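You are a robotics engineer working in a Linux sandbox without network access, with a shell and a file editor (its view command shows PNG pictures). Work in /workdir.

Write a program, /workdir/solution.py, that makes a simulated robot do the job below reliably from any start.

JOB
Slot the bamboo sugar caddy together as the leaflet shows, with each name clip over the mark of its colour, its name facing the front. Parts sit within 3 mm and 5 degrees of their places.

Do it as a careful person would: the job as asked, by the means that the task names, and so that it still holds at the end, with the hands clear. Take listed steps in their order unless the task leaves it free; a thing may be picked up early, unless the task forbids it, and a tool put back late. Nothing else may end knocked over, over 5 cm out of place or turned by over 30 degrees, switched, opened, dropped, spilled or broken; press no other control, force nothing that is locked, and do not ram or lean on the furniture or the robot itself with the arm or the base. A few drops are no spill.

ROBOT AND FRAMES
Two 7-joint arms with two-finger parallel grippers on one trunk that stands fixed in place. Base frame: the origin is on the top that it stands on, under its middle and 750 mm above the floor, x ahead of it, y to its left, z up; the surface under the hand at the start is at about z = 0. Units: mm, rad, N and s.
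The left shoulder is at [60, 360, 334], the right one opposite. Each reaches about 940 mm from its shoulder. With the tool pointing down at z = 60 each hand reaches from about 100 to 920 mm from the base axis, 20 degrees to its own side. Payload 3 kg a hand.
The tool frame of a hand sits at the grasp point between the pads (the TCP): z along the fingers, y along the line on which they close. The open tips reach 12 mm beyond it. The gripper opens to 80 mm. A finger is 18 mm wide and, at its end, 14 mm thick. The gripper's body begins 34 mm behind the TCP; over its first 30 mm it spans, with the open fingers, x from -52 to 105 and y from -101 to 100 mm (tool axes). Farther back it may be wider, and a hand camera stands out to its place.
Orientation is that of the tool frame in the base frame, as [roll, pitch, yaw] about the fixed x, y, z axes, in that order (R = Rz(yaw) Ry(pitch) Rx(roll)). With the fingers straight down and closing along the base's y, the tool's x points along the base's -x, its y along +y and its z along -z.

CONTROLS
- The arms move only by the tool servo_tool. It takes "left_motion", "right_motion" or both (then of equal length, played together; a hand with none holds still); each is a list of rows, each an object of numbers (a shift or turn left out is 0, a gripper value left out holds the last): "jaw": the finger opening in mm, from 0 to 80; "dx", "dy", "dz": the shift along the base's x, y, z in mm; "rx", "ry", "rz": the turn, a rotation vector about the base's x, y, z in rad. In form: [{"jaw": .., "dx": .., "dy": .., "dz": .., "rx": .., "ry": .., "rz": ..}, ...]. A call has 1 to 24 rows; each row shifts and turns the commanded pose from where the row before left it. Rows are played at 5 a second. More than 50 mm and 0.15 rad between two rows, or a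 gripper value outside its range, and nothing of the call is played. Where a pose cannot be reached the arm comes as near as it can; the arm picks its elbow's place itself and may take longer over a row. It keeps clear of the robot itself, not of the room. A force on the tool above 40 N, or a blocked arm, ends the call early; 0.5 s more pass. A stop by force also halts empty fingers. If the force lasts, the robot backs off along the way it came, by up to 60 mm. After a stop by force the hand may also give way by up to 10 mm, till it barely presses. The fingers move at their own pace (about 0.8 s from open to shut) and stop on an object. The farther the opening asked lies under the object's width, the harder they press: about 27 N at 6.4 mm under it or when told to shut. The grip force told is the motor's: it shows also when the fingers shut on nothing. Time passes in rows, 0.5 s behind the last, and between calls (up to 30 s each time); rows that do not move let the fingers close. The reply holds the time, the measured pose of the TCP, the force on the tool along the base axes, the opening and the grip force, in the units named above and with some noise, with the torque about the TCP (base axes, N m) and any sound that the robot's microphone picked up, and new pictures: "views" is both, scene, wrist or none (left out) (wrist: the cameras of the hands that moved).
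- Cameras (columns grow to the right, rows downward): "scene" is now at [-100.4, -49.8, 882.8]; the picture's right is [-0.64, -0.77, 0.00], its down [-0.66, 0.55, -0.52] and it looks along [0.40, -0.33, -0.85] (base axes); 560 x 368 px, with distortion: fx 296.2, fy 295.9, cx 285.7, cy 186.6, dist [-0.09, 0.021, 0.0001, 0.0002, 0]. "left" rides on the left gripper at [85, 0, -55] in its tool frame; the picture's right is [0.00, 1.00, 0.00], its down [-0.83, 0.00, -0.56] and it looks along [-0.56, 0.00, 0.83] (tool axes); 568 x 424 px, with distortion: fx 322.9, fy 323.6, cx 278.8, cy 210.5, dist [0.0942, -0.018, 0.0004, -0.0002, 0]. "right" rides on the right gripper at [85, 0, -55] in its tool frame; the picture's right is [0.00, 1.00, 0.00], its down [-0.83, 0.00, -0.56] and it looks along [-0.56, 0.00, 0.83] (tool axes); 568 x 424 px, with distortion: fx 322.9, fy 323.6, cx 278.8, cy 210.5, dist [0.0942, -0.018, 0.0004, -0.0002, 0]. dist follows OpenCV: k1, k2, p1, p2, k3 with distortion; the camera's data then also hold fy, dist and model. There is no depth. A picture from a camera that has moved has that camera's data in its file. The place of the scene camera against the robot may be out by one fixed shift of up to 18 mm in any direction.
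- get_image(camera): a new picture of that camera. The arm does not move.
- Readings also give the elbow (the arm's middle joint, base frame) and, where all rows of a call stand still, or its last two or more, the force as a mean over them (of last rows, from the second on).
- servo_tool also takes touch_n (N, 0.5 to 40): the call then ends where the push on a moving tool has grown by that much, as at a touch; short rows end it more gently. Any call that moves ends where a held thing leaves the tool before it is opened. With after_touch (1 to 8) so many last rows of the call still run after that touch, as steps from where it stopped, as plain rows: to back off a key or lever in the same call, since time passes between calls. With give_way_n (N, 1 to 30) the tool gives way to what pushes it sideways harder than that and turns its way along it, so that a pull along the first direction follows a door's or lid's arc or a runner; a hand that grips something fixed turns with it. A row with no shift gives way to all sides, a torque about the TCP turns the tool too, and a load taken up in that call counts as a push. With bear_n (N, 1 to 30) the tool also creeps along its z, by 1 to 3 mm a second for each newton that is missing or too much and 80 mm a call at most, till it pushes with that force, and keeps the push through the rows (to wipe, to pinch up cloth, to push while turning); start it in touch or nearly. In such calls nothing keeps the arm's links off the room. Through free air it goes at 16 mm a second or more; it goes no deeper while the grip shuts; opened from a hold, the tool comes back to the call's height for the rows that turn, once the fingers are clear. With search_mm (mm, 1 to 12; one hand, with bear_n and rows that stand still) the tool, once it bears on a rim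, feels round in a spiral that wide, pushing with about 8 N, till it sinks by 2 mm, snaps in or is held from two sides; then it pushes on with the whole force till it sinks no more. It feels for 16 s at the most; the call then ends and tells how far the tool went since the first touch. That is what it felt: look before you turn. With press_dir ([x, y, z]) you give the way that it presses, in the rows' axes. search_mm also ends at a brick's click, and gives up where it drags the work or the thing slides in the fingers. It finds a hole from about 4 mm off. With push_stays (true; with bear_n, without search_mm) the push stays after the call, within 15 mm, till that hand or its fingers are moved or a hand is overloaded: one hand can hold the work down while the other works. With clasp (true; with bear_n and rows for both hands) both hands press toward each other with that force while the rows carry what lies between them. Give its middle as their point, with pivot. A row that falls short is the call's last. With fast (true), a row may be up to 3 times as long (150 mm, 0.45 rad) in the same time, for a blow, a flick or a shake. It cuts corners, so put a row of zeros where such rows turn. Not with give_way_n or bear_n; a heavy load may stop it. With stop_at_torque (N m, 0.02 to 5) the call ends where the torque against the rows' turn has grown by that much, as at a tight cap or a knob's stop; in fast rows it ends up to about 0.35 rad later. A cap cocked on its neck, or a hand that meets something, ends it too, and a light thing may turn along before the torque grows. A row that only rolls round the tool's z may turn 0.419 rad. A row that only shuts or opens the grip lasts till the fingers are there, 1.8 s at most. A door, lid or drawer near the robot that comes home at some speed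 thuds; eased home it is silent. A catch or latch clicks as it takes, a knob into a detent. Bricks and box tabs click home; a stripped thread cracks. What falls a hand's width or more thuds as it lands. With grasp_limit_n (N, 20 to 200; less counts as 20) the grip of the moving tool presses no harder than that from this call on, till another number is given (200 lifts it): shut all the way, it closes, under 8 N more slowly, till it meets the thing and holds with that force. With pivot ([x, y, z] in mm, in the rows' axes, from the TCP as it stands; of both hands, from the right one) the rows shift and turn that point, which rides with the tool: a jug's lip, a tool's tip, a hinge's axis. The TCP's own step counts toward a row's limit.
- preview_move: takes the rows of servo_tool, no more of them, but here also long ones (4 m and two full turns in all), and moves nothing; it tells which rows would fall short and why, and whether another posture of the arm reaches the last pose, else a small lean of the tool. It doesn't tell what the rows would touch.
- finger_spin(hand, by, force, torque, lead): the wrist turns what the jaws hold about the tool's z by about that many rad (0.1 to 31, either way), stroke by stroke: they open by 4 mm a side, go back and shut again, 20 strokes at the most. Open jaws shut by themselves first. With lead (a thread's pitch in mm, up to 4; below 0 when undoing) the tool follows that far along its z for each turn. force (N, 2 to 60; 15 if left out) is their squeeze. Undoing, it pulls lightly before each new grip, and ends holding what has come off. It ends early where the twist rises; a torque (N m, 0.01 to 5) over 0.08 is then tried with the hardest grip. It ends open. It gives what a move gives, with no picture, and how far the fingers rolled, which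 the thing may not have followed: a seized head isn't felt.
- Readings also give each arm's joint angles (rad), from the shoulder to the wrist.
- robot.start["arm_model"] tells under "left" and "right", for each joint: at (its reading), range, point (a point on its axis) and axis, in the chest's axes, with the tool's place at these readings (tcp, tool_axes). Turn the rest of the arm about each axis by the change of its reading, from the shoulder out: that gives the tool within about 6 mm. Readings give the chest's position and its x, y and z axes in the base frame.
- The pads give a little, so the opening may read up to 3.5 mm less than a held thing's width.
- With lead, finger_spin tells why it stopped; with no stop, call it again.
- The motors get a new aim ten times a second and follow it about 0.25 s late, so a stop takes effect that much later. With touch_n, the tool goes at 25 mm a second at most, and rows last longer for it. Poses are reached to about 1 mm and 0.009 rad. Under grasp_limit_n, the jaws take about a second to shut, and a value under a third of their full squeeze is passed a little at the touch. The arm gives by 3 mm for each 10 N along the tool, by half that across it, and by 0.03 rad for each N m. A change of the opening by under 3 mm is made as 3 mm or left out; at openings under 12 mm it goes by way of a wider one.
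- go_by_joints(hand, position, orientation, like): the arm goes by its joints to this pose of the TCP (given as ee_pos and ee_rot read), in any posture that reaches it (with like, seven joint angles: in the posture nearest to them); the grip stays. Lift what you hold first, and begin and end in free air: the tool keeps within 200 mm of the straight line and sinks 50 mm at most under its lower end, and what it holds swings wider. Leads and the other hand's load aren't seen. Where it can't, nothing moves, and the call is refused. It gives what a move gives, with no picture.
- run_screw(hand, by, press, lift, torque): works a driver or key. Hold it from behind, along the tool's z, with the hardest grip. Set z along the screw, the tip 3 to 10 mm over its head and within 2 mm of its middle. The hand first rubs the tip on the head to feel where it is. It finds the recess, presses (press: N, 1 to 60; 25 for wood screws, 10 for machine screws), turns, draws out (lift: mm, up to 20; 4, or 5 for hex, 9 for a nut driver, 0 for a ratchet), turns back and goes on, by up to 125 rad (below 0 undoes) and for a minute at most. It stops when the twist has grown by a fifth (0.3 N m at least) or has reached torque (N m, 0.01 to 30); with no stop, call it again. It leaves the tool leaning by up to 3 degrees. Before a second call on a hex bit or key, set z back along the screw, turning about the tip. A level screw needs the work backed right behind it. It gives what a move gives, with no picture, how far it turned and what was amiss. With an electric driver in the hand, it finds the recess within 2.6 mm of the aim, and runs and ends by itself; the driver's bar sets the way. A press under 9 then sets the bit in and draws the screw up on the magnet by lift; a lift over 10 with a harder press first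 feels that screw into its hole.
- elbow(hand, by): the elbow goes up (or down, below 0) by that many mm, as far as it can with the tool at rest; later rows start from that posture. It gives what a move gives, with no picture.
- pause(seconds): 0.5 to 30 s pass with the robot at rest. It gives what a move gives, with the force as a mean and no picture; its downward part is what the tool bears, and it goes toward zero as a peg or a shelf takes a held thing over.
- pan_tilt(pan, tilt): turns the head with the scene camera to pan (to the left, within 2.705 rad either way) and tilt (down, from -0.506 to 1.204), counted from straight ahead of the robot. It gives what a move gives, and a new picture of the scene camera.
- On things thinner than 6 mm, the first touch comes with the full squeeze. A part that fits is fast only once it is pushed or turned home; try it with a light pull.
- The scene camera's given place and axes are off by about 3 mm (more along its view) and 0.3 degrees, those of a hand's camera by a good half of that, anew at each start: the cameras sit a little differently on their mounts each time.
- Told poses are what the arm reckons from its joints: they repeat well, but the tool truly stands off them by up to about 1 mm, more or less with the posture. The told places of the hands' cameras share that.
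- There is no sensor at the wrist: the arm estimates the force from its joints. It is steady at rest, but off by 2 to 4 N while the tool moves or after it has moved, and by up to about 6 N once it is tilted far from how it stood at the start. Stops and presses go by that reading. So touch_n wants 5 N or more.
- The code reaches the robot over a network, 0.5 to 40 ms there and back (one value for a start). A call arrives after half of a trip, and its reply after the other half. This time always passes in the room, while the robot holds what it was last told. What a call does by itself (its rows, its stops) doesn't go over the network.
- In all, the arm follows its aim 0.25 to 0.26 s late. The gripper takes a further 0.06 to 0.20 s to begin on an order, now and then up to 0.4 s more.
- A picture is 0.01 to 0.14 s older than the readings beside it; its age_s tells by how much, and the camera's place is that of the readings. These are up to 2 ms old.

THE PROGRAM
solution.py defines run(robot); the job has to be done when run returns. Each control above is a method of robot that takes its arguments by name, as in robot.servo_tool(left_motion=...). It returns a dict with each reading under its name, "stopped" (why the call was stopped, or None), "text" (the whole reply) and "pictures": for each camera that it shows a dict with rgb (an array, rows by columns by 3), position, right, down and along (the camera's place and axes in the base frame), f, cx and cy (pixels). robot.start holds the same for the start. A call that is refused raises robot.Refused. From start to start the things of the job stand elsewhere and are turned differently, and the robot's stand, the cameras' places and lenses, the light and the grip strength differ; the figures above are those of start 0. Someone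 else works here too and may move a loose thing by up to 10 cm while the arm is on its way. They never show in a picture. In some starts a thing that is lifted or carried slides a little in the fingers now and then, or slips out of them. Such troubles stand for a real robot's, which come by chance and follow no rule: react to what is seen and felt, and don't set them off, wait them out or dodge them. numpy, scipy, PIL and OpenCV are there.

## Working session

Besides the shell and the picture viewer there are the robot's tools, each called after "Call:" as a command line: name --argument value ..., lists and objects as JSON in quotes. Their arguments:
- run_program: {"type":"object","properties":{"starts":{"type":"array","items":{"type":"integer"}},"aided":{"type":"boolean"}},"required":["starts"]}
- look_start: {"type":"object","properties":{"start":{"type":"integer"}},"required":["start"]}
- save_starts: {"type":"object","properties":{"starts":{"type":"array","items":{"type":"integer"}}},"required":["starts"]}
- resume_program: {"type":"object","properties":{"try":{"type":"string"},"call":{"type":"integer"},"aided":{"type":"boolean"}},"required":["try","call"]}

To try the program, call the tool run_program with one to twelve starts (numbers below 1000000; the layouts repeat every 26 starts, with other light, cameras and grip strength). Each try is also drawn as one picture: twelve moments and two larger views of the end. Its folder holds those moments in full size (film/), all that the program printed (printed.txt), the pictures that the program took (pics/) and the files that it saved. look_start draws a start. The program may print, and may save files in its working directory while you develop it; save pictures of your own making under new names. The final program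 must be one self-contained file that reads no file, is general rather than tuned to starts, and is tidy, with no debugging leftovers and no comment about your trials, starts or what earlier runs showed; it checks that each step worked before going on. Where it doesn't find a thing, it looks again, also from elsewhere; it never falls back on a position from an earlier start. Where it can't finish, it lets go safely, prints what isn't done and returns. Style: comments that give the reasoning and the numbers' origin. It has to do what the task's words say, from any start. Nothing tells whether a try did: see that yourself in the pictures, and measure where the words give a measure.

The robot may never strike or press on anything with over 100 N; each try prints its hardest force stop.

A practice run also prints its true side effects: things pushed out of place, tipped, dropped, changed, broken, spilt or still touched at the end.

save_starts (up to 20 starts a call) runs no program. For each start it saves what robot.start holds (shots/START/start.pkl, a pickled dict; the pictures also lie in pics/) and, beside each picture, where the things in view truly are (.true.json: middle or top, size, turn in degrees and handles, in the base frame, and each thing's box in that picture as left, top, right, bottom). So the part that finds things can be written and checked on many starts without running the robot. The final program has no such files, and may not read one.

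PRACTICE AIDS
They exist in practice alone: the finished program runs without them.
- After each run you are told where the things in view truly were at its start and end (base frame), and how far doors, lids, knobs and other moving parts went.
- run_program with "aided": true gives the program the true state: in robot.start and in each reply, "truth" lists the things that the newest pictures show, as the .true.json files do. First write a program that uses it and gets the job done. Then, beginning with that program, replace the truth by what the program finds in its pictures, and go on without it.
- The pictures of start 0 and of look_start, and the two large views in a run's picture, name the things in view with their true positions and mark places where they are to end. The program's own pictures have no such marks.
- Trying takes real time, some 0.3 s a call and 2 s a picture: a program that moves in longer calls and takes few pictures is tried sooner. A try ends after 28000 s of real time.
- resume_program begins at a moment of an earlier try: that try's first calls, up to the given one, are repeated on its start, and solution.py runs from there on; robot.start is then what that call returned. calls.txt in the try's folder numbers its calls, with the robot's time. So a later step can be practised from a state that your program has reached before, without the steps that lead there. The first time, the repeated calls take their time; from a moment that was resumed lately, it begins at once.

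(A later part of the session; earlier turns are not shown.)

```bash
cd /workdir && ls && wc -l src/*.py devhook.py && cat src/p7*.py src/p8*.py
```

```text
__pycache__
build.py
devhook.py
explib.py
kin.py
lg.sh
mont.py
ov.py
pics
replay.py
runs
shape_p.pkl
shapefit.py
shapefit2.py
shots
solution.py
src
src_v1
start0
t1.py
t_dbg.py
t_plan.py
t_reach.py
t_search.py
t_watch.py
tab.py
vis.py
    9 src/p0_head.py
   48 src/p1_math.py
   83 src/p2_shape.py
  120 src/p3_view.py
   64 src/p4_kit.py
  141 src/p5_fit.py
  165 src/p6_reach.py
   76 src/p7_arm.py
  422 src/p8_job.py
   97 devhook.py
 1225 total


# ---------------------------------------------------------------- driving the arms

class Trouble(Exception):
    """A step did not work out."""


class Arm:
    """One arm. Rows shift the commanded pose, so that (`aim`) is kept beside the measured one."""

    def __init__(self, robot, side):
        self.robot, self.side = robot, side
        self.hand, self.camera = Thing("hand"), Thing("camera")
        self.read(robot.start)
        self.aim = self.hand.at

    def read(self, reply):
        turn = Rotation.from_euler("xyz", reply[f"{self.side}_ee_rot"]).as_matrix()
        self.hand.at = pose(reply[f"{self.side}_ee_pos"], turn)
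        self.q = np.array(reply[f"{self.side}_joint angles"], float)
        self.width = reply[f"{self.side}_gripper_width"]
        self.stopped = reply.get("stopped")
        if self.stopped:
            self.aim = self.hand.at

    def play(self, rows, **options):
        self.read(self.robot.servo_tool(**{f"{self.side}_motion": rows}, **options))

    def move(self, *poses, step=40.0, jaw=None, touch=None):
        """Goes straight from pose to pose, `step` mm a row. False if something stopped it on the way."""
        rows = []
        for T in poses:
            shift = T[:3, 3] - self.aim[:3, 3]
            turn = Rotation.from_matrix(T[:3, :3] @ self.aim[:3, :3].T).as_rotvec()
            # A turn counts by the way of a point 130 mm out, such as a wall's end.
            count = int(max(norm(shift) / step, norm(turn) / min(step / 130, 0.12))) + 1
            row = dict(zip(("dx", "dy", "dz", "rx", "ry", "rz"), (np.r_[shift, turn] / count).tolist()))
            rows += [row if jaw is None else {**row, "jaw": float(jaw)}] * count
            self.aim = T
        # Two still rows let the arm catch up with its aim, so the readings suit a picture.
        rows += [{}] * 2
        for i in range(0, len(rows), 24):
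            self.play(rows[i:i + 24], **({"touch_n": touch} if touch else {}))
            if self.stopped:
                return False
        return True

    def swing(self, q):
        """Goes by the joints to the posture q."""
        T = chain(q)[0] if self.side == "right" else MIRROR @ chain(q)[0] @ MIRROR
        try:
            reply = self.robot.go_by_joints(
                hand=self.side, position=T[:3, 3].tolist(), like=q.tolist(),
                orientation=Rotation.from_matrix(T[:3, :3]).as_euler("xyz").tolist())
        except self.robot.Refused as refusal:
            raise Trouble(f"the arm finds no way: {refusal}") from None
        self.aim = T
        self.read(reply)
        if self.stopped:
            raise Trouble(f"the arm was stopped on its way: {self.stopped}")

    def grip(self, opening):
        self.play([{"jaw": float(opening)}, {}, {}])

    def rest(self):
        self.read(self.robot.pause(seconds=0.5))

    def fingers(self):
        """The fingers as (shape, pose); the pads give by 0.7 mm each."""
        return [(FINGER, self.hand.T @ flat(0, 0, 0, deg) @ flat(0, self.width / 2 - 0.7)) for deg in (0, 180)]

    def view(self, other=None):
        """A picture of the hand's camera, in which the other arm's hand may stand."""
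        blinds = self.fingers() + ([(HAND, other.hand.T), *other.fingers()] if other else [])
        return View(self.robot.get_image(camera=self.side)["pictures"][self.side], self.camera, blinds)


# ---------------------------------------------------------------- the job

Grip = collections.namedtuple("Grip", "fuss at width")   # `at`: the TCP in the part's frame
Plan = collections.namedtuple("Plan", "cost grip seat short pick place")

EYE = np.array([85.0, 0, -55])    # the hand camera in the tool's axes
EYE_DIP = 55.7                    # with the fingers down it looks down by this many degrees
SPREAD = 10                       # the jaws open this much wider than a part

IN_SLOT = (2, 0.7, 1, 0.01, 0.005, 0.005)      # the play of a part in its holder or seat
IN_JAWS = (0.01, 1.5, 0.01, 1e-4, 1e-4, 0.015)  # how the shutting jaws shift and turn it
IN_HAND = (1.5, 1, 2, 0.003, 0.03, 0.01)        # how it may have slid between the pads
SLID = (4, 0, 10, 0, 0.12, 0)                   # the spans in which such a slide is sought


def tool_pose(x, z, turn, lean):
    return flat(x, 0, z, turn) @ pose(R=rot(1, math.radians(lean)) @ DOWN)


def camera_pose(target, distance, bearing, dip, roll=0, up=0):
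    """The tool's pose that has the target `up` degrees above the middle of its camera's picture."""
    sight = rot(2, math.radians(bearing)) @ rot(1, math.radians(dip))
    R = sight @ rot(0, math.radians(roll)) @ rot(1, math.radians(up - EYE_DIP)) @ DOWN
    return pose(target - distance * sight[:, 0] - R @ EYE, R)


def face_grips(top, xs, depths, width=PLATE):
    """Grips by the two faces, at xs along the part and with the TCP at the depths under its top.

    Off the middle the part's own weight may turn it between the pads, and a shallow grip forgives
    less sliding, so both count as fuss. A lean about the closing line helps the arm's reach.
    """
    return [Grip((x / 20) ** 2 + 0.5 * (depths[0] - deep) + (lean / 20) ** 2, tool_pose(side * x, top - deep, turn, lean), width)
            for lean in (0, 8, -8, 16, -16, 24, -24, 32, 40) for x in xs for side in ((1, -1) if x else (1,))
            for deep in depths for turn in (0, 180)]


def end_grips():
    """Grips of a clip by its ends, for where the hand has no room crosswise; the tips just clear the rail."""
    return [Grip(15 + (lean / 20) ** 2, tool_pose(0, 0.7 + 2.5 * math.tan(math.radians(abs(lean))), turn, lean)
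                 @ flat(0, 0, -TIP), 40.0) for lean in (0, 10, -10, 18, -18, 25, -25) for turn in (90, -90)]


class Part(Thing):
    """A part of the kit. It first meets the caddy `entry` above its seat; from `drop` above
    the seat down it is guided so well that it may be let go and slides home by its weight."""

    def __init__(self, name, shape, on, at, grips, entry, drop, seats=()):
        super().__init__(name, shape, on, at)
        self.holder, self.home = on, at
        self.grips, self.entry, self.drop, self.seats = grips, entry, drop, seats
        self.bounds = np.array([shape.points.min(0), shape.points.max(0)])

    def off(self, at):
        """By how many mm the part's corners at most stand off where they would be at the pose `at`."""
        rim = corners([self.bounds])
        return norm(apply(self.at, rim) - apply(at, rim), axis=1).max()


class Moved(Trouble):
    def __init__(self, stand):
        super().__init__(f"the {stand.name} keeps moving")
        self.stand = stand


class Job:
    def __init__(self, robot):
        self.robot, self.scene = robot, Scene()
        self.arm, self.lookout = Arm(robot, "right"), Arm(robot, "left")
        self.base = Thing("caddy base", base_shape())
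        self.fin_holder = Thing("fin holder", Shape(block(150, 190, 18)))
        self.wall_holder = Thing("wall holder", Shape(block(270, 274, 18)))
        self.rail = Thing("clip rail", Shape(block(270, 40, 7), Slab(box(-135, 135, 7, 40), PLATE)))
        self.fins = [Part(f"fin {i + 1}", fin_shape(), self.fin_holder, flat(0, y, 18),
                          face_grips(75, [0], [8]), 11, 4, [flat(0, place, FLOOR)])
                     for i, (y, place) in enumerate(zip((65, 0, -65), (58, 0, -58)))]
        self.walls = [Part(f"{name} cross wall", wall_shape(height), self.wall_holder, flat(x, 0, 5, 90),
                           face_grips(height, [0, 29, 43, 72, 87], [8, 3]), entry, drop,
                           [flat(place, 0, FLOOR, deg) for deg in (90, -90)])
                      for name, height, entry, drop, x, place in (("high", 100, 135, 40, -115, -82),
                                                                  ("middle", 75, 78, 32, -35, 0),
                                                                  ("low", 50, 50, 28, 115, 82))]
        self.sign = Part("header sign", sign_shape(), self.wall_holder, flat(45, 0, 5, 90),
                         face_grips(54, [0, 30, 60, 85], [10, 3]), 34, 8, [flat(-82, 0, 117, deg) for deg in (90, -90)])
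        self.clips = [Part("name clip", clip_shape(), self.rail, flat(x, 0, 40),
                           face_grips(5, [0], [8, 4, 0], 11.5) + end_grips(), 24, 10) for x in (-105, -35, 35, 105)]
        self.parts = [*self.fins, *self.walls, self.sign, *self.clips]
        self.done = []
        self.rear = -140.0   # the elbow keeps ahead of this x: behind the robot are a wall and a window

    # ------------------------------------------------------------ getting about

    def obstacles(self, but=None):
        """Points on all that stands on the board: the upper edges, and a curtain down from them."""
        tops = [apply(t.T, t.shape.points[t.shape.edges[:, 2:, 2].max(1) > 0.3])
                for t in self.scene.things if t is not but and t.on is not self.arm.hand]
        if not tops:
            return np.array([[0.0, 0, 0]])
        points = np.concatenate([np.concatenate(tops) - (0, 0, down) for down in range(0, 180, 8)])
        return points[points[:, 2] > 0]

    def load(self):
        return next((p for p in self.parts if p.on is self.arm.hand), None)

    def bulk(self):
        """Boxes round the right hand and what it holds."""
        boxes = [HOUSING, finger_boxes(self.arm.width)]
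        if self.load():
            held = apply(self.load().at, corners([self.load().bounds]))
            boxes.append([(held.min(0), held.max(0))])
        return np.concatenate(boxes)

    def rise(self):
        """Lifts the right hand till it and its load are 25 mm above the highest thing on the board."""
        lack = self.obstacles()[:, 2].max() + 25 - apply(self.arm.aim, corners(self.bulk()))[:, 2].min()
        if lack > 3 and not self.arm.move(raised(self.arm.aim, lack), step=30):
            raise Trouble("the hand was stopped on its way up")

    def make_way(self):
        """Moves the left hand up and over to its own side, out of the right arm's way."""
        T = self.lookout.aim
        if T[1, 3] < 250:
            up = pose((*T[:2, 3], max(T[2, 3], 370)), T[:3, :3])
            self.lookout.move(up, pose((540, 260, 370), T[:3, :3]))
        if self.lookout.hand.T[1, 3] < 150:
            raise Trouble("the left hand cannot make way")

    def travel(self, q):
        self.make_way()
        for stop in route(self.arm.q, q, self.bulk(), self.obstacles()[::3], self.rear):
            self.arm.swing(stop)
        self.arm.rest()

    def look(self, target, distance, dips, bearings):
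        """A picture of the target from the easiest of the given directions (degrees), earlier ones preferred."""
        points, options = self.obstacles()[::3], []
        for (i, dip), (j, bearing) in itertools.product(enumerate(dips), enumerate(bearings)):
            T = camera_pose(target, distance, bearing, dip)
            Q = postures(T)
            if len(Q) and gap(T, self.bulk(), points) > 35:
                cost = strain(Q, self.rear) + 0.2 * norm(Q - self.arm.q, axis=1)
                options.append((cost.min() + i + 0.3 * j, Q[cost.argmin()]))
        if not options:
            raise Trouble("there is no place to look from")
        self.travel(min(options, key=lambda o: o[0])[1])
        return self.arm.view()

    def look_down(self, x, y):
        return self.look((x, y, 0), 430, (88, 78, 68), (0, 90, -90, 45, -45, 135, -135))

    def post_lookout(self, T):
        """Brings the left camera to where it sees the caddy and the face of a part at T.

        The hand that holds a plate sees it edge on, and so cannot tell how it has slid between the pads.
        """
        target, busy, options = self.base.T[:3, 3] + (0, 0, 130), skeleton(self.arm.q), []
        for bearing, distance, roll in itertools.product(range(205, 270, 15), (470, 550), (0, 30, 60, 90)):
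            Q = postures(MIRROR @ camera_pose(target, distance, bearing, 29, roll, 8) @ MIRROR)
            if len(Q):
                cost = strain(Q, self.rear) + 0.2 * norm(Q - self.lookout.q, axis=1)
                q = Q[cost.argmin()]
                room = norm(skeleton(q)[:, None] * (1, -1, 1) - busy, axis=2).min() - 140
                askew = math.cos(math.radians(bearing - heading(T)))
                if room > 40:
                    options.append((cost.min() + 10 * askew ** 2 + distance / 50 + (max(90 - room, 0) / 15) ** 2, q))
        if not options:
            raise Trouble("the left hand has no place to look from")
        self.lookout.swing(min(options, key=lambda o: o[0])[1])
        self.lookout.rest()

    # ------------------------------------------------------------ finding

    def survey(self):
        """Finds base, holders and rail in the right arm's work area, and trues the camera on them."""
        views = [self.look_down(360, y) for y in (-190, -460, -730)]
        stands = (self.base, self.wall_holder, self.fin_holder, self.rail)
        self.scene.things = []
        for stand in stands:
            self.scene.things += [stand] + [p for p in self.parts if p.on is stand]
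            self.scene.search(views, stand, (380, -460), (250, 500))
        # The holders stand on a board at the counter's front edge, 580 mm from its back.
        self.rear = (self.fin_holder.T[0, 3] + self.wall_holder.T[0, 3]) / 2 - 555
        views += [self.read_names(), self.read_marks()]
        for stand in stands:
            stand.at = raised(stand.at, BOARD - stand.at[2, 3])
        self.scene.fit(views, {**{s: ON_BOARD for s in stands}, self.arm.camera: MOUNT}, (6, 4, 3, 2, 2))

    def patch(self, view, T, xs, ys, zs):
        """The colours of a grid of points on a body at T, or None unless they are all in sight."""
        points = apply(T, np.array(list(itertools.product(xs, ys, zs)), float))
        if view.open_to(points, self.scene.bodies()).mean() < 0.9:
            return None
        return view.sample(view.rgb, view.project(points)[None])[0] + 1

    def read_names(self):
        """Reads each clip's colour, and turns its frame so that the lettered face is at -y."""
        side = -1 if apply(inv(self.rail.T), self.base.T[:3, 3])[1] > 0 else 1
        bearing = heading(self.rail.T) - 90 * side
        view = self.look(apply(self.rail.T, np.array([0, 0, 35])), 270, (50, 58), bearing + np.array([0, 20, -20]))
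        self.follow(self.rail, view)
        for clip in self.clips:
            face = self.patch(view, self.rail.T @ flat(clip.at[0, 3], 0, 40), range(-16, 17), [6 * side], range(-13, 1))
            top = self.patch(view, clip.T, range(-14, 15, 2), (-2, 0, 2), [5.2])
            if face is None or top is None:
                raise Trouble("a clip is out of sight")
            pale = face.min(1) / face.max(1)
            clip.lettering = np.percentile(pale, 92) - np.percentile(pale, 25)
            clip.colour = np.median(top, 0)
            clip.at = clip.home = flat(clip.at[0, 3], 0, 40, 0 if (clip.lettering > 0.1) == (side < 0) else 180)
        return view

    def read_marks(self):
        """Gives each clip its seat: over the mark whose colour is most like its own."""
        bearing = heading(self.base.T) + 180
        view = self.look(apply(self.base.T, np.array([FRONT, 0, 8])), 280, (56, 62), bearing + np.array([0, 15, -15, 30, -30]))
        self.follow(self.base, view)
        marks = [self.patch(view, self.base.T, [FRONT + 0.5], range(y - 9, y + 10, 2), (6.5, 8, 9.5)) for y in BAYS]
        if any(m is None for m in marks):
            raise Trouble("a mark is out of sight")
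        marks = [np.median(m, 0) for m in marks]
        unlike = np.array([[norm(tint(c.colour) - tint(m)) for m in marks] for c in self.clips])
        order = min(itertools.permutations(range(4)), key=lambda o: unlike[range(4), o].sum())
        for clip, i in zip(self.clips, order):
            clip.seats = [flat(82, BAYS[i], FLOOR + 50, 90)]
        return view

    def follow(self, stand, view):
        """Brings the place of a base, holder or rail up to date; raises Moved if it is not near it any more."""
        before = stand.at
        self.scene.snap([view], stand, NUDGED)
        self.scene.fit([view], {stand: ANYWHERE})
        if norm(apart(before, stand.at)[:2]) > 6 or self.scene.agreement([view], stand) < 0.4:
            stand.at = before
            raise Moved(stand)

    def refind(self, stand):
        """Looks for a stand near its last place, and then from either side of it."""
        middle, views = stand.T[:2, 3], []
        for aside in (0, 120, -120):
            views.append(self.look_down(middle[0], middle[1] + aside))
            self.scene.search(views, stand, middle, (160, 160))
            if self.scene.agreement(views, stand) > 0.4:
                return
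        raise Trouble(f"the {stand.name} is not to be found")

    # ------------------------------------------------------------ planning a part's way

    def landing(self, part, T, grip, points, drop=0):
        """Cost, top posture and release height for the hand that holds the part at T."""
        tool = T @ grip.at
        # The part travels 25 mm above the highest thing on the board.
        cost, q = column(tool, points[:, 2].max() + 25 - T[2, 3] - part.bounds[0, 2], self.rear)
        best = (math.inf, 0)
        if cost < 40:
            near = points[(norm(points[:, :2] - tool[:2, 3], axis=1) < 200) & (points[:, 2] > tool[2, 3] - 45)]
            near = np.concatenate([near, points[:1]])
            for short in range(0, drop + 1, 2):
                body, tips = (gap(raised(tool, short), b, near) for b in (HOUSING, finger_boxes(grip.width + SPREAD)))
                if body > 2.5 and tips > 0.4:
                    best = min(best, ((max(6 - body, 0) / 2) ** 2 + max(2.5 - tips, 0) ** 2 + short / 25, short))
                if body > 6 and tips > 2.5:
                    break
        return cost + best[0], q, best[1]

    def plan(self, part):
        """The grip and the seat with which the part is taken and put in with the least strain."""
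        points, held = self.obstacles(but=part), part is self.load()
        best = Plan(40, *[None] * 5)
        for grip in [Grip(0, inv(part.at), self.arm.width)] if held else sorted(part.grips, key=lambda g: g.fuss):
            if grip.fuss >= best.cost or (not held and gap(grip.at, HOUSING, part.shape.points) < 6):
                continue
            cost, pick, _ = (0, self.arm.q, 0) if held else self.landing(part, part.T, grip, points)
            for seat in part.seats:
                if grip.fuss + cost < best.cost:
                    more, place, short = self.landing(part, self.base.T @ seat, grip, points, part.drop)
                    if more < math.inf:
                        total = grip.fuss + cost + more + 0.1 * norm(place - pick)
                        best = min(best, Plan(total, grip, seat, short, pick, place), key=lambda p: p.cost)
        if best.grip is None:
            raise Trouble("the arm cannot reach its place")
        return best

    # ------------------------------------------------------------ handling a part

    def pick(self, part, plan):
        arm, holder, grip = self.arm, part.on, plan.grip
        self.travel(plan.pick)
        self.follow(holder, arm.view())
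        if not arm.move(raised(part.T @ grip.at, 45), jaw=grip.width + SPREAD):
            raise Trouble("the hand was stopped above it")
        view = arm.view()
        self.follow(holder, view)
        self.scene.fit([view], {part: IN_SLOT}, (6, 4, 3, 2))
        if not arm.move(part.T @ grip.at, step=5, touch=7):
            raise Trouble("the fingers met something")
        arm.grip(0)
        if abs(arm.width - grip.width) > 2.5:
            arm.grip(grip.width + SPREAD)
            raise Trouble("the jaws did not close on it")
        part.hand_over(arm.hand)
        self.scene.fit([arm.view()], {part: IN_JAWS}, (14, 9, 6, 4, 3))
        if not arm.move(raised(arm.aim, 28), step=7):
            raise Trouble("it is stuck where it stands")
        self.rise()

    def side_view(self):
        """A picture of the left camera, trued on the caddy, so that what it shows is measured against that."""
        view, caddy = self.lookout.view(self.arm), self.scene.riders(self.base)
        self.scene.snap([view], self.lookout.camera, (0, 0, 0, 0.012, 0.012, 0), caddy)
        self.scene.fit([view], {self.lookout.camera: MOUNT}, things=caddy)
        return view

    def gauge(self, part):
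        """Measures how the held part hangs over the caddy."""
        own = self.arm.view()
        self.follow(self.base, own)
        side = self.side_view()
        self.scene.snap([side], part, SLID)
        self.scene.fit([own], {part: IN_JAWS}, (9, 6, 4))
        self.scene.fit([own, side], {part: IN_HAND})

    def sink(self, T, step=2.5):
        """Lowers the hand to T. A brush with a bevel ends a move too, so it goes on while it gets deeper."""
        while True:
            before = self.arm.hand.T[2, 3]
            through = self.arm.move(T, step=step, touch=15)
            height = self.arm.hand.T[2, 3]
            if through or height - T[2, 3] < 2.5 or before - height < 1:
                return height - T[2, 3]

    def enter(self, part, plan, aside):
        """Feeds the held part into its slots, `aside` off its middle; False if it has caught."""
        arm = self.arm

        def tool(height, along=0.0, slant=0.0):
            return self.base.T @ plan.seat @ pose((along + aside, 0, height), rot(1, slant)) @ inv(part.at)

        # A wall has about a millimetre of play between the sides. If an end lands on one, the wall turns
        # between the pads and wedges. So it goes in on a slant, one end 8 mm ahead of the other, each
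        # kept 1.2 mm towards the middle as it passes the side's top.
        shy, slant = (1.2, 0.035) if part in self.walls else (0, 0)
        if not arm.move(tool(part.entry + 10, -shy, slant), step=25):
            raise Trouble("it met something above its place")
        self.gauge(part)
        arm.move(tool(part.entry + 7, -shy, slant), step=5)
        for height, along, tilt in ((-1, -shy, slant), (-1, shy, slant), (-6, shy, 0), (-8, 0, 0)):
            if self.sink(tool(part.entry + height, along, tilt)) > 2.5:
                return False
        before = part.at
        side = self.side_view()
        self.scene.snap([side], part, SLID)
        self.scene.fit([side], {part: IN_HAND})
        if abs(apart(before, part.at)[4]) * part.bounds[1, 0] > 3:
            return False
        part.at = before
        # It is pushed 2 mm past its seat, which the arm's give takes up with 7 N.
        return self.sink(tool(plan.short or -2), step=4) < (3 if plan.short else 5)

    def insert(self, part, plan):
        arm = self.arm
        self.travel(plan.place)
        self.post_lookout(self.base.T @ plan.seat)
        self.gauge(part)
        for aside in (0, 0, 1, -1):
            if self.enter(part, plan, aside):
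                break
            arm.move(raised(arm.aim, (self.base.T @ plan.seat)[2, 3] + part.entry + 20 - part.T[2, 3]), step=8)
            self.gauge(part)
        else:
            raise Trouble("it does not go in")
        arm.grip(plan.grip.width + SPREAD)
        part.on, part.at = self.base, plan.seat
        arm.move(raised(arm.aim, 40), step=15)
        own = arm.view()
        self.follow(self.base, own)
        views = [own, self.side_view()]
        self.scene.snap(views, part, SLID)
        self.scene.fit(views, {part: IN_SLOT})
        part.at = plan.seat
        self.rise()

    def fit_in(self, part):
        for tries_left in range(4, -1, -1):
            try:
                plan = self.plan(part)
                if part is not self.load():
                    self.pick(part, plan)
                return self.insert(part, plan)
            except Moved as moved:
                if not tries_left:
                    raise
                self.rise()
                self.refind(moved.stand)

    def work(self):
        for tries_left in range(2, -1, -1):
            try:
                self.survey()
                break
            except Trouble:
                if not tries_left:
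                    raise
        for part in self.parts:
            self.fit_in(part)
            self.done.append(part)
        self.make_way()


def tint(rgb):
    """A colour's direction away from grey: the same in light and in shade."""
    c = np.log(rgb) - np.log(rgb).mean()
    return c / (norm(c) + 0.1)


def run(robot):
    job = Job(robot)
    try:
        job.work()
    except Trouble as trouble:
        print("Not done:", trouble)
```

```bash
cd /workdir && cat lg.sh; cat devhook.py; cat replay.py; cat ov.py
```

```text
#!/bin/bash
sed -n "/$2/,/${3:-ZZZ}/p" runs/$1/log.txt | cut -c1-${4:-170}
# ---- development logging
import time, pickle, functools, sys, re, traceback
np.set_printoptions(precision=1, suppress=True, linewidth=200)
_J = [None]; _N = [0]; _LOG = open('log.txt', 'w')
def L(*a):
    print(re.sub(r'(?<=\S) +', ' ', ' '.join(map(str, a))).replace('[ ', '[').replace('-0. ', '0. '), file=_LOG); _LOG.flush()
def d6(A, B):
    v = apart(A, B); return np.r_[v[:3], np.degrees(v[3:])]
def _in(*names):
    f = sys._getframe()
    while f:
        if f.f_code.co_name in names: return True
        f = f.f_back
def _wrap(cls, name, after, before=None):
    f = getattr(cls, name)
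    @functools.wraps(f)
    def g(self, *a, **k):
        t0 = time.process_time(); b = before(self, *a, **k) if before else None
        r = f(self, *a, **k); after(self, r, b, time.process_time() - t0, *a, **k); return r
    setattr(cls, name, g)
class _R:
    def __init__(s, r): s._r = r; s.n = 0; s.t = 0; s.truth = []; s.F = s.M = None
    def __getattr__(s, n):
        f = getattr(s._r, n)
        if n in ('start', 'Refused'): return f
        def g(**k):
            s.n += 1; r = f(**k); s.t = r.get('t', s.t)
            if 'right_contact_force' in r: s.F = np.array(r['right_contact_force']); s.M = r['right_moment']
            if r.get('truth'): s.truth = r['truth']
            snd = [l for l in r.get('text', '').split('\n') if 'sound' in l.lower() or 'heard' in l.lower()]
            if snd: L('   SOUND', snd, 'call', s.n)
            if r.get('stopped'): L('   STOP', 'touch' if 'as much as' in r['stopped'] else r['stopped'][:110], 'call', s.n)
            return r
        return g
def _overlay(v, name):
    sc = _J[0].scene; s = 1.5
    im = cv2.resize(np.clip(v.rgb * 220 / np.percentile(v.rgb, 98), 0, 255).astype(np.uint8), None, fx=s, fy=s, interpolation=cv2.INTER_CUBIC)
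    if sc.things:
        for _, E, o in sc.sightings([v], sc.things):
            miss, w = v.misses(E, 3)
            for u, m, ww in zip(v.project(E[:, 0]), miss, w):
                cv2.circle(im, tuple(np.round(((u + .5) * s - .5) * 8).astype(int)), 6, (0, 255, 0) if ww * np.exp(-.5 * m ** 2) > .4 else (255, 0, 0), -1, cv2.LINE_AA, 3)
    cv2.imwrite(f'{name}.jpg', im[..., ::-1])
def _truth(t):
    c = apply(t.T, (t.shape.points.min(0) + t.shape.points.max(0)) / 2)
    m = [x for x in _J[0].robot.truth if x['name'].split()[-1] in t.name.split() and (t.name.split()[-1] not in ('wall', 'holder') or x['name'] == t.name)]
    if not m: return ''
    x = min(m, key=lambda x: norm(x['centre'] - c))
    return f"T {(x['centre'] - c) @ t.T[:3, :3]} tilt {x['tilt']}/{math.degrees(math.asin(t.T[2, 0])):.1f}"
def _key(t):
    j = _J[0]; al = [j.base, j.wall_holder, j.fin_holder, j.rail, j.arm.hand] + j.parts
    return None if t is None else next(i for i, o in enumerate(al) if o is t)
def _view(self, v, b, dt, *a):
    _N[0] += 1; v.n = _N[0]; j = _J[0]
    v.state = dict(rgb=v.rgb.astype(np.uint8), told=v.told, f=v.f, centre=v.centre, dist=v.dist, side=self.side, call=j.robot.n, rear=j.rear,
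                   arms=[(x.hand.T, x.width, x.camera.at, x.aim, x.q) for x in (j.arm, j.lookout)], seats=[p.seats for p in j.parts], done=[_key(p) for p in j.done],
                   things=[(_key(t), _key(t.on), t.at) for t in j.scene.things], truth=j.robot.truth)
    pickle.dump(v.state, open(f'v{v.n:03d}.pkl', 'wb'))
    L(f' view {v.n} {self.side} call {j.robot.n} t {j.robot.t}')
_wrap(Arm, 'view', _view)
def _move(s, r, b, dt, *Ts, **k):
    T = Ts[-1]
    if s.side == 'right': L('  move', T[:3, 3], k.get('touch', ''), 'err', s.hand.T[:3, 3] - T[:3, 3], np.degrees(apart(T, s.hand.T)[3:]), 'F', s.robot.F, s.robot.M, 'w', s.width)
_wrap(Arm, 'move', _move)
_wrap(Arm, 'swing', lambda s, r, b, dt, q: L('  swing', s.side, s.hand.T[:3, 3], np.round(q, 2).tolist(), 'dq', round(np.abs(q - s.q).max(), 2), 'w', s.width))
_wrap(Arm, 'grip', lambda s, r, b, dt, w: L('  grip', w, s.width, 'F', s.robot.F))
def _fit(s, r, b, dt, views, free, *a, things=None):
    if _in('search'): return
    for t, at in zip(free, b):
        if t.shape is None:
            h, c = s.support(views, things or s.things)
            L('   fit', t.name, apart(np.eye(4), t.at) * (1, 1, 1, 1e3, 1e3, 1e3), f'{h / max(c, 1):.2f} of {c}'); continue
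        sup = ' '.join(f'{h / max(c, 1):.2f}of{c}' for h, c in (s.support([v], s.riders(t)) for v in (views if len(views) < 3 else views[:1])))
        L('   fit', t.name, d6(at, t.at), sup, *((f'agr {s.agreement(views, t):.2f}', t.T[:3, 3], round(heading(t.T), 1)) if t.on is None else ()), _truth(t))
    for v in views: _overlay(v, f'o{v.n:03d}')
_wrap(Scene, 'fit', _fit, lambda s, views, free, *a, **k: [t.at for t in free])
def _snap(s, r, b, dt, views, t, *a):
    if not _in('search') and norm(d6(b, t.at)) > 0.05: L('   snap', t.name, d6(b, t.at))
_wrap(Scene, 'snap', _snap, lambda s, views, t, *a: t.at)
_wrap(Scene, 'search', lambda s, r, b, dt, views, t, *a: L('   search', t.name, t.T[:3, 3], round(heading(t.T), 1), sorted([round(x[0]) for x in r])[::-1][:5] if isinstance(r, list) else r, f'{dt:.1f}s'))
_wrap(Job, 'plan', lambda s, p, b, dt, part: L('== plan', part.name, f'cost {p.cost:.1f} fuss {p.grip.fuss:.1f} short {p.short}', p.grip.at[:3, 3], 'lean', round(math.degrees(math.asin(p.grip.at[2, 0]))), f'w {p.grip.width} {dt:.1f}s'))
_wrap(Job, 'read_marks', lambda s, r, b, dt: L('   clips', [(round(float(c.lettering), 2), int(c.seats[0][1, 3])) for c in s.clips]))
_wrap(Job, 'enter', lambda s, r, b, dt, *a: L('  ENTER', r))
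_wrap(Job, '__init__', lambda s, r, b, dt, robot: _J.__setitem__(0, s))
_wrap(Trouble, '__init__', lambda s, r, b, dt, *a: L('  TROUBLE', *a))
def _restore(j, s):
    al = [j.base, j.wall_holder, j.fin_holder, j.rail, j.arm.hand] + j.parts; j.scene.things = []
    for k, on, at in s['things']:
        t = al[k]; t.on = None if on is None else al[on]; t.at = at; j.scene.things.append(t)
    for x, (T, w, cam, aim, q) in zip((j.arm, j.lookout), s['arms']): x.hand.at, x.width, x.camera.at, x.aim, x.q = T, w, cam, aim, q
    for p, seats in zip(j.parts, s['seats']): p.seats = seats
    j.rear = s['rear']; j.done = [al[k] for k in s['done']]
_run = run
def run(robot):
    try: _run(_R(robot))
    finally:
        j = _J[0]; print('calls', j.robot.n, 't', j.robot.t, 'cpu', round(time.process_time()))
import sys,time,json,glob,pickle,os
exec(''.join(open(f).read() for f in sorted(glob.glob('/workdir/src/p*.py'))))
_h=open('/workdir/devhook.py').read(); exec(_h[_h.index('def _restore'):_h.index('_run = run')])
np.set_printoptions(precision=2,suppress=True,linewidth=170)
class R: start=pickle.load(open('/workdir/shots/0/start.pkl','rb'))
def newjob(): return Job(R())
def state(run,n): return pickle.load(open(f'/workdir/runs/{run}/v{n:03d}.pkl','rb'))
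def getview(j,run,n):
    s=state(run,n); T=s['told']
    pic=dict(right=T[:3,0],down=T[:3,1],along=T[:3,2],position=T[:3,3],f=s['f'][0],fy=s['f'][1],cx=s['centre'][0],cy=s['centre'][1],dist=s['dist'],rgb=s['rgb'])
    fing=[[(FINGER,a[0]@flat(0,0,0,d)@flat(0,a[1]/2-0.7)) for d in(0,180)] for a in s['arms']]
    v=View(pic,j.arm.camera,fing[0]) if s['side']=='right' else View(pic,j.lookout.camera,fing[0]+fing[1]+[(HAND,s['arms'][0][0])])
    v.n=n; v.state=s
    return v
def restore(j,run,n):
    _restore(j,state(run,n)); return getview(j,run,n)
def d6(A,B):
    v=apart(A,B); return np.r_[v[:3],np.degrees(v[3:])]
def draw(j,v,s=1.5):
    im=cv2.resize(np.clip(v.rgb*220/np.percentile(v.rgb,98),0,255).astype(np.uint8),None,fx=s,fy=s,interpolation=cv2.INTER_CUBIC)
    for _,E,o in j.scene.sightings([v],j.scene.things):
        miss,w=v.misses(E,3)
        for u,m,ww in zip(v.project(E[:,0]),miss,w): cv2.circle(im,tuple(np.round(((u+.5)*s-.5)*8).astype(int)),6,(0,255,0) if ww*np.exp(-.5*m**2)>.4 else (255,0,0),-1,cv2.LINE_AA,3)
    return im
def show(ims,cols=2):
    while len(ims)%cols: ims.append(ims[0]*0)
    cv2.imwrite('/workdir/pics/m.png',np.vstack([np.hstack(ims[i:i+cols]) for i in range(0,len(ims),cols)])[...,::-1])
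import cv2,numpy as np,sys
ims=[]
for a in sys.argv[1:]:
    if '_' in a: run=a
    else: ims.append(cv2.imread(f'/workdir/runs/{run}/o{int(a):03d}.jpg'))
if len(ims)%2: ims.append(ims[0]*0)
cv2.imwrite('/workdir/pics/m.png',np.vstack([np.hstack(ims[i:i+2]) for i in range(0,len(ims),2)]))
```

```bash
cd /workdir && cat src/p0*.py src/p1*.py src/p2*.py src/p3*.py src/p4*.py
```

```text
import collections
import itertools
import math

import cv2
import numpy as np
from numpy.linalg import inv, norm
from scipy.spatial.transform import Rotation


# ---------------------------------------------------------------- poses

def rot(axis, angle):
    """Rotation matrix (or a stack of them) about axis 0, 1 or 2."""
    angle = np.asarray(angle, float)
    i, j = (axis + 1) % 3, (axis + 2) % 3
    R = np.zeros(angle.shape + (3, 3))
    R[..., axis, axis] = 1
    R[..., i, i] = R[..., j, j] = np.cos(angle)
    R[..., j, i] = np.sin(angle)
    R[..., i, j] = -R[..., j, i]
    return R


def pose(at=(0, 0, 0), R=np.eye(3)):
    T = np.eye(4)
    T[:3, :3], T[:3, 3] = R, at
    return T


def flat(x, y, z=0.0, deg=0.0):
    """An upright pose, turned by deg about the vertical."""
    return pose((x, y, z), rot(2, math.radians(deg)))


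def nudge(v):
    """The pose of a shift v[:3] and a rotation vector v[3:]."""
    return pose(v[:3], Rotation.from_rotvec(v[3:]).as_matrix())


def apart(A, B):
    """Shift and rotation vector that lead from pose A to pose B, in A's axes."""
    D = inv(A) @ B
    return np.r_[D[:3, 3], Rotation.from_matrix(D[:3, :3]).as_rotvec()]


def apply(T, points):
    return points @ T[:3, :3].T + T[:3, 3]


def heading(T):
    return math.degrees(math.atan2(T[1, 0], T[0, 0]))


def raised(T, dz):
    return flat(0, 0, dz) @ T


# ---------------------------------------------------------------- shapes

class Slab:
    """An outline in the x-z plane (anticlockwise), extruded along y, then put at `at`."""

    CELL = 0.25  # mm per cell of the raster that answers "is this point inside?"

    def __init__(self, outline, thick, at=np.eye(4), holes=()):
        self.outline, self.half, self.at = np.array(outline, float), thick / 2, at
        self.holes = [np.array(h, float)[::-1] for h in holes]
        self.lo, self.hi = self.outline.min(0), self.outline.max(0)
        raster = np.zeros(((self.hi - self.lo) / self.CELL).astype(int)[::-1] + 2, np.uint8)
        cv2.fillPoly(raster, [np.round((o - self.lo) / self.CELL).astype(np.int32)
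                              for o in [self.outline] + self.holes], 1)
        # Shrunk by half a millimetre, so that a slab does not hide its own edges.
        self.raster = cv2.erode(raster, np.ones((5, 5), np.uint8), borderValue=0) > 0

    def edges(self, step):
        """Points along all edges: rows of [point, tangent, normal of either face]."""
        rows = []
        for ring in [self.outline] + self.holes:
            ring = np.insert(ring, 1, 0.0, axis=1)
            ways = np.roll(ring, -1, 0) - ring
            lengths = norm(ways, axis=1)
            ways /= lengths[:, None]
            outs = np.stack([ways[:, 2], 0 * lengths, -ways[:, 0]], 1)
            across = np.array([0.0, 1, 0])
            for i, (p, way, out, length) in enumerate(zip(ring, ways, outs, lengths)):
                if length > 4:  # shorter edges drown in the blur of their neighbours
                    for s in self._spread(length, step):
                        for side in (-across, across):
                            rows.append([p + s * way + self.half * side, way, out, side])
                if out @ outs[i - 1] < 0.8 and min(length, lengths[i - 1]) > 4:
                    for s in self._spread(2 * self.half, step):
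                        rows.append([p + (s - self.half) * across, across, out, outs[i - 1]])
        rows = np.array(rows) @ self.at[:3, :3].T
        rows[:, 0] += self.at[:3, 3]
        return rows

    @staticmethod
    def _spread(length, step):
        n = max(1, int(length / step + 0.37))
        return (np.arange(n) + 0.5) * length / n

    def hides(self, T, eye, points):
        """Which of the points this slab, on a body at T, hides from the eye."""
        back = inv(T @ self.at)
        a = apply(back, points)
        d = apply(back, eye) - a
        d[np.abs(d) < 1e-9] = 1e-9
        t0 = (np.array([self.lo[0], 0.4 - self.half, self.lo[1]]) - a) / d
        t1 = (np.array([self.hi[0], self.half - 0.4, self.hi[1]]) - a) / d
        enter = np.maximum(np.minimum(t0, t1).max(1), 0)
        leave = np.minimum(np.maximum(t0, t1).min(1), 1)
        hit = np.flatnonzero(enter < leave)
        t = enter[hit, None] + (leave - enter)[hit, None] * np.linspace(0.02, 0.98, 9)
        xz = a[hit, None, ::2] + t[..., None] * d[hit, None, ::2]
        cell = np.round((xz - self.lo) / self.CELL).astype(int)
        hidden = np.zeros(len(points), bool)
        hidden[hit] = self.raster[cell[..., 1], cell[..., 0]].any(1)
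        return hidden


class Shape:
    """A rigid body of slabs."""

    def __init__(self, *slabs, step=4.0):
        self.slabs = slabs
        self.edges = np.concatenate([s.edges(step) for s in slabs])
        self.points = self.edges[:, 0]


def box(x0, x1, z0, z1):
    return [(x0, z0), (x1, z0), (x1, z1), (x0, z1)]


def slot(x, mouth, root, half=2.9, bevel=2.5):
    """Outline points of a slot with a bevelled mouth, in anticlockwise order."""
    s = 1 if root > mouth else -1
    return [(x - s * (half + bevel), mouth), (x - s * half, mouth + s * bevel), (x - s * half, root),
            (x + s * half, root), (x + s * half, mouth + s * bevel), (x + s * (half + bevel), mouth)]


# ---------------------------------------------------------------- seeing

CELL = 3.0   # mm per cell of the search grid
WAYS = 12    # edge directions told apart in the search


class View:
    """One picture with its camera; `mount.at` corrects the told place of the camera."""

    def __init__(self, picture, mount, blinds=()):
        axes = np.array([picture["right"], picture["down"], picture["along"]], float).T
        self.told = pose(picture["position"], Rotation.from_matrix(axes).as_matrix())
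        self.mount = mount
        self.f = np.array([picture["f"], picture.get("fy", picture["f"])])
        self.centre = np.array([picture["cx"], picture["cy"]])
        self.dist = np.array(picture.get("dist", np.zeros(5)), float)
        self.rgb = np.asarray(picture["rgb"], np.float32)
        self.size = np.array(self.rgb.shape[1::-1])
        self.blinds = list(blinds)  # (shape, pose) of what stands before the lens
        self.smooth = cv2.GaussianBlur(self.rgb, (0, 0), 0.8)
        self.slope = [cv2.Sobel(self.smooth, cv2.CV_32F, *d, scale=1 / 8) for d in ((1, 0), (0, 1))]
        # Edges are judged against the local brightness, so dark wood counts like pale wood.
        grey = cv2.GaussianBlur(self.rgb.mean(2), (0, 0), 3)
        self.level = grey + 0.25 * grey.mean()

    @property
    def cam(self):
        return self.told @ self.mount.at

    def project(self, points):
        c = apply(inv(self.cam), points)
        xy = np.clip(c[..., :2] / np.maximum(c[..., 2:], 1e-3), -2, 2)
        x, y = xy[..., 0], xy[..., 1]
        r2 = x * x + y * y
        k1, k2, p1, p2, k3 = self.dist
        near = np.minimum(r2, 2)  # the lens polynomial folds back far outside the picture
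        gain = 1 + near * (k1 + near * (k2 + near * k3))
        return np.stack([x * gain + 2 * p1 * x * y + p2 * (r2 + 2 * x * x),
                         y * gain + p1 * (r2 + 2 * y * y) + 2 * p2 * x * y], -1) * self.f + self.centre

    def inside(self, uv, border=4):
        return np.all((uv > border) & (uv < self.size - 1 - border), -1)

    def open_to(self, points, bodies):
        """Which points are in the picture and behind none of the (shape, pose) bodies."""
        free = self.inside(self.project(points))
        for shape, T in list(bodies) + self.blinds:
            for slab in shape.slabs:
                free[free] = ~slab.hides(T, self.cam[:3, 3], points[free])
        return free

    def visible(self, edges, bodies):
        """Which edge points (base frame) can be seen, on an edge that is not seen end on."""
        to_eye = self.cam[:3, 3] - edges[:, 0]
        to_eye /= norm(to_eye, axis=1)[:, None]
        along, face_a, face_b = np.einsum("nkj,nj->kn", edges[:, 1:], to_eye)
        seen = (np.maximum(face_a, face_b) > 0.03) & (np.abs(along) < 0.96)
        seen[seen] = self.open_to(edges[seen, 0], bodies)
        return seen

    def trace(self, edges):
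        """Pixels of edge points, and the unit vectors along and across the edge there."""
        uv = self.project(edges[:, 0])
        along = self.project(edges[:, 0] + edges[:, 1]) - uv
        along /= norm(along, axis=1, keepdims=True) + 1e-9
        return uv, along, along[:, ::-1] * (1, -1)

    def sway(self, edges, T):
        """Pixels by which edge points move across their edges, per mm and rad of the frame T."""
        uv, _, across = self.trace(edges)
        moved = self.project(edges[:, :1] + 0.1 * T[:3, :3].T) - uv[:, None]
        per_mm = np.einsum("nij,nj->ni", moved, across) / 0.1
        return np.c_[per_mm, np.cross(apply(inv(T), edges[:, 0]), per_mm)]

    @staticmethod
    def sample(image, uv):
        uv = uv.astype(np.float32)
        return cv2.remap(image, uv[..., 0], uv[..., 1], cv2.INTER_LINEAR, borderMode=cv2.BORDER_REPLICATE)

    def crossings(self, edges, reach):
        """Every half pixel across each edge point: how much of an edge lies there, and just where."""
        uv, along, across = self.trace(edges)
        offsets = np.arange(-reach - 0.5, reach + 0.6, 0.5)
        line = uv[:, None] + offsets[:, None] * across[:, None]
        gx, gy = (sum(self.sample(s, line + k * along[:, None]) for k in (-1.5, 0, 1.5)) / 3 for s in self.slope)
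        normal = norm(gx * across[:, None, :1] + gy * across[:, None, 1:], axis=2)
        astray = norm(gx * along[:, None, :1] + gy * along[:, None, 1:], axis=2)
        left, mid, right = normal[:, :-2], normal[:, 1:-1], normal[:, 2:]
        contrast = np.maximum(mid - 1.5 * astray[:, 1:-1], 0) / self.sample(self.level, uv[:, None])
        # Weight: a half at a slope of 4 % of the brightness per pixel, well above the grain.
        weight = ((mid >= left) & (mid > right)) * contrast ** 2 / (contrast ** 2 + 0.04 ** 2)
        peak = np.clip(0.25 * (left - right) / np.minimum(left - 2 * mid + right, -1e-6), -0.25, 0.25)
        return weight, offsets[1:-1] + peak

    def misses(self, edges, reach):
        """How many pixels each edge point lies off the nearest good edge, and that edge's weight."""
        weight, offset = self.crossings(edges, reach)
        best = np.arange(len(edges)), np.argmax(weight * np.exp(-0.5 * (offset / (0.6 * reach)) ** 2), 1)
        return offset[best], weight[best]

    def echoes(self, xs, ys, z):
        """For each direction, a map (0 to 100) of the picture's edges as if they lay at height z."""
        uv = self.project(np.stack(np.broadcast_arrays(xs[:, None], ys, z), -1))
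        plan = self.sample(self.smooth, uv) / self.sample(self.level, uv)[..., None]
        gx, gy = np.gradient(plan, axis=(0, 1))
        maps = []
        for angle in np.arange(WAYS) * math.pi / WAYS:
            c, s = math.cos(angle), math.sin(angle)
            contrast = np.maximum(norm(gy * c - gx * s, axis=2) - 2 * norm(gx * c + gy * s, axis=2), 0)
            echo = 100 * self.inside(uv) * contrast ** 2 / (contrast ** 2 + 0.06 ** 2)
            maps.append(cv2.dilate(echo.astype(np.uint8), np.ones((2, 2), np.uint8)))
        return np.array(maps)


def placed(edges, T):
    out = edges @ T[:3, :3].T
    out[:, 0] += T[:3, 3]
    return out



# ---------------------------------------------------------------- the kit
# The sizes were measured with the hand camera. A part's x runs along it, y through it and
# z up. The caddy's x points to its front, and its origin lies under its middle.

PLATE = 5.0                  # thickness of fins, walls and sign
FLOOR = 16.0                 # height of the caddy's floor
BOARD = 8.0                  # height of the grey board that everything stands on
FIN_PLACES = (0, -58, 58)    # y of the floor slots
BAYS = (-87, -29, 29, 87)    # y of the four compartments and of their colour marks
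FRONT = 97.0                 # x of the face that bears the marks


def block(length, width, height, holes=()):
    lying = pose((0, 0, height / 2), rot(0, -math.pi / 2))
    return Slab(box(-length / 2, length / 2, -width / 2, width / 2), height, lying, holes)


def base_shape():
    holes = [box(x - 15.75, x + 15.75, y - 3.1, y + 3.1) for x in (-42, 42) for y in FIN_PLACES]
    side = [(-97, FLOOR), (97, FLOOR), (97, 66), (69, 66), (-55.5, 116), (-67, 151),
            *slot(-82, 151, 129), (-97, 151)]
    return Shape(block(194, 242, FLOOR, holes), *[Slab(side, PLATE, flat(0, y)) for y in (-118.5, 118.5)])


def fin_shape():
    tab = [(-15, 0), (-15, -9), (-13, -11), (13, -11), (15, -9), (15, 0)]
    return Shape(Slab([(-95, 0), *[(x + u, z) for x in (-42, 42) for u, z in tab], (95, 0), (95, 50),
                       *slot(82, 50, 25), (68.5, 50), (14, 75), *slot(0, 75, 37.5), (-14, 75),
                       (-69, 100), *slot(-82, 100, 50), (-95, 100)], PLATE))


def wall_shape(height):
    slots = [p for x in sorted(FIN_PLACES) for p in slot(x, 0, height / 2)]
    return Shape(Slab([(-112, 0), *slots, (112, 0), (115, 3), (115, height), (-115, height), (-115, 3)], PLATE))


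def sign_shape():
    return Shape(Slab([(-131, 0), *slot(-118.5, 0, 12), *slot(118.5, 0, 12), (131, 0), (131, 46),
                       (123, 54), (-123, 54), (-131, 46)], PLATE))


def clip_shape():
    """A U that rests on an edge at z = 0. The long leg, at -y, bears the name."""
    profile = [(-5.75, -15), (-2.8, -13), (-2.8, 0), (2.8, 0), (2.8, -22), (5.75, -24), (5.75, 5), (-5.75, 5)]
    return Shape(Slab(profile, 40, flat(0, 0, 0, -90)), step=2.5)


class Thing:
    """A body at the pose `at` on another one, or in the robot's base frame."""

    def __init__(self, name, shape=None, on=None, at=np.eye(4)):
        self.name, self.shape, self.on, self.at = name, shape, on, at

    @property
    def T(self):
        return self.at if self.on is None else self.on.T @ self.at

    def rides_on(self, other):
        return self is other or (self.on is not None and self.on.rides_on(other))

    def hand_over(self, on):
        self.at, self.on = inv(on.T) @ self.T, on
```

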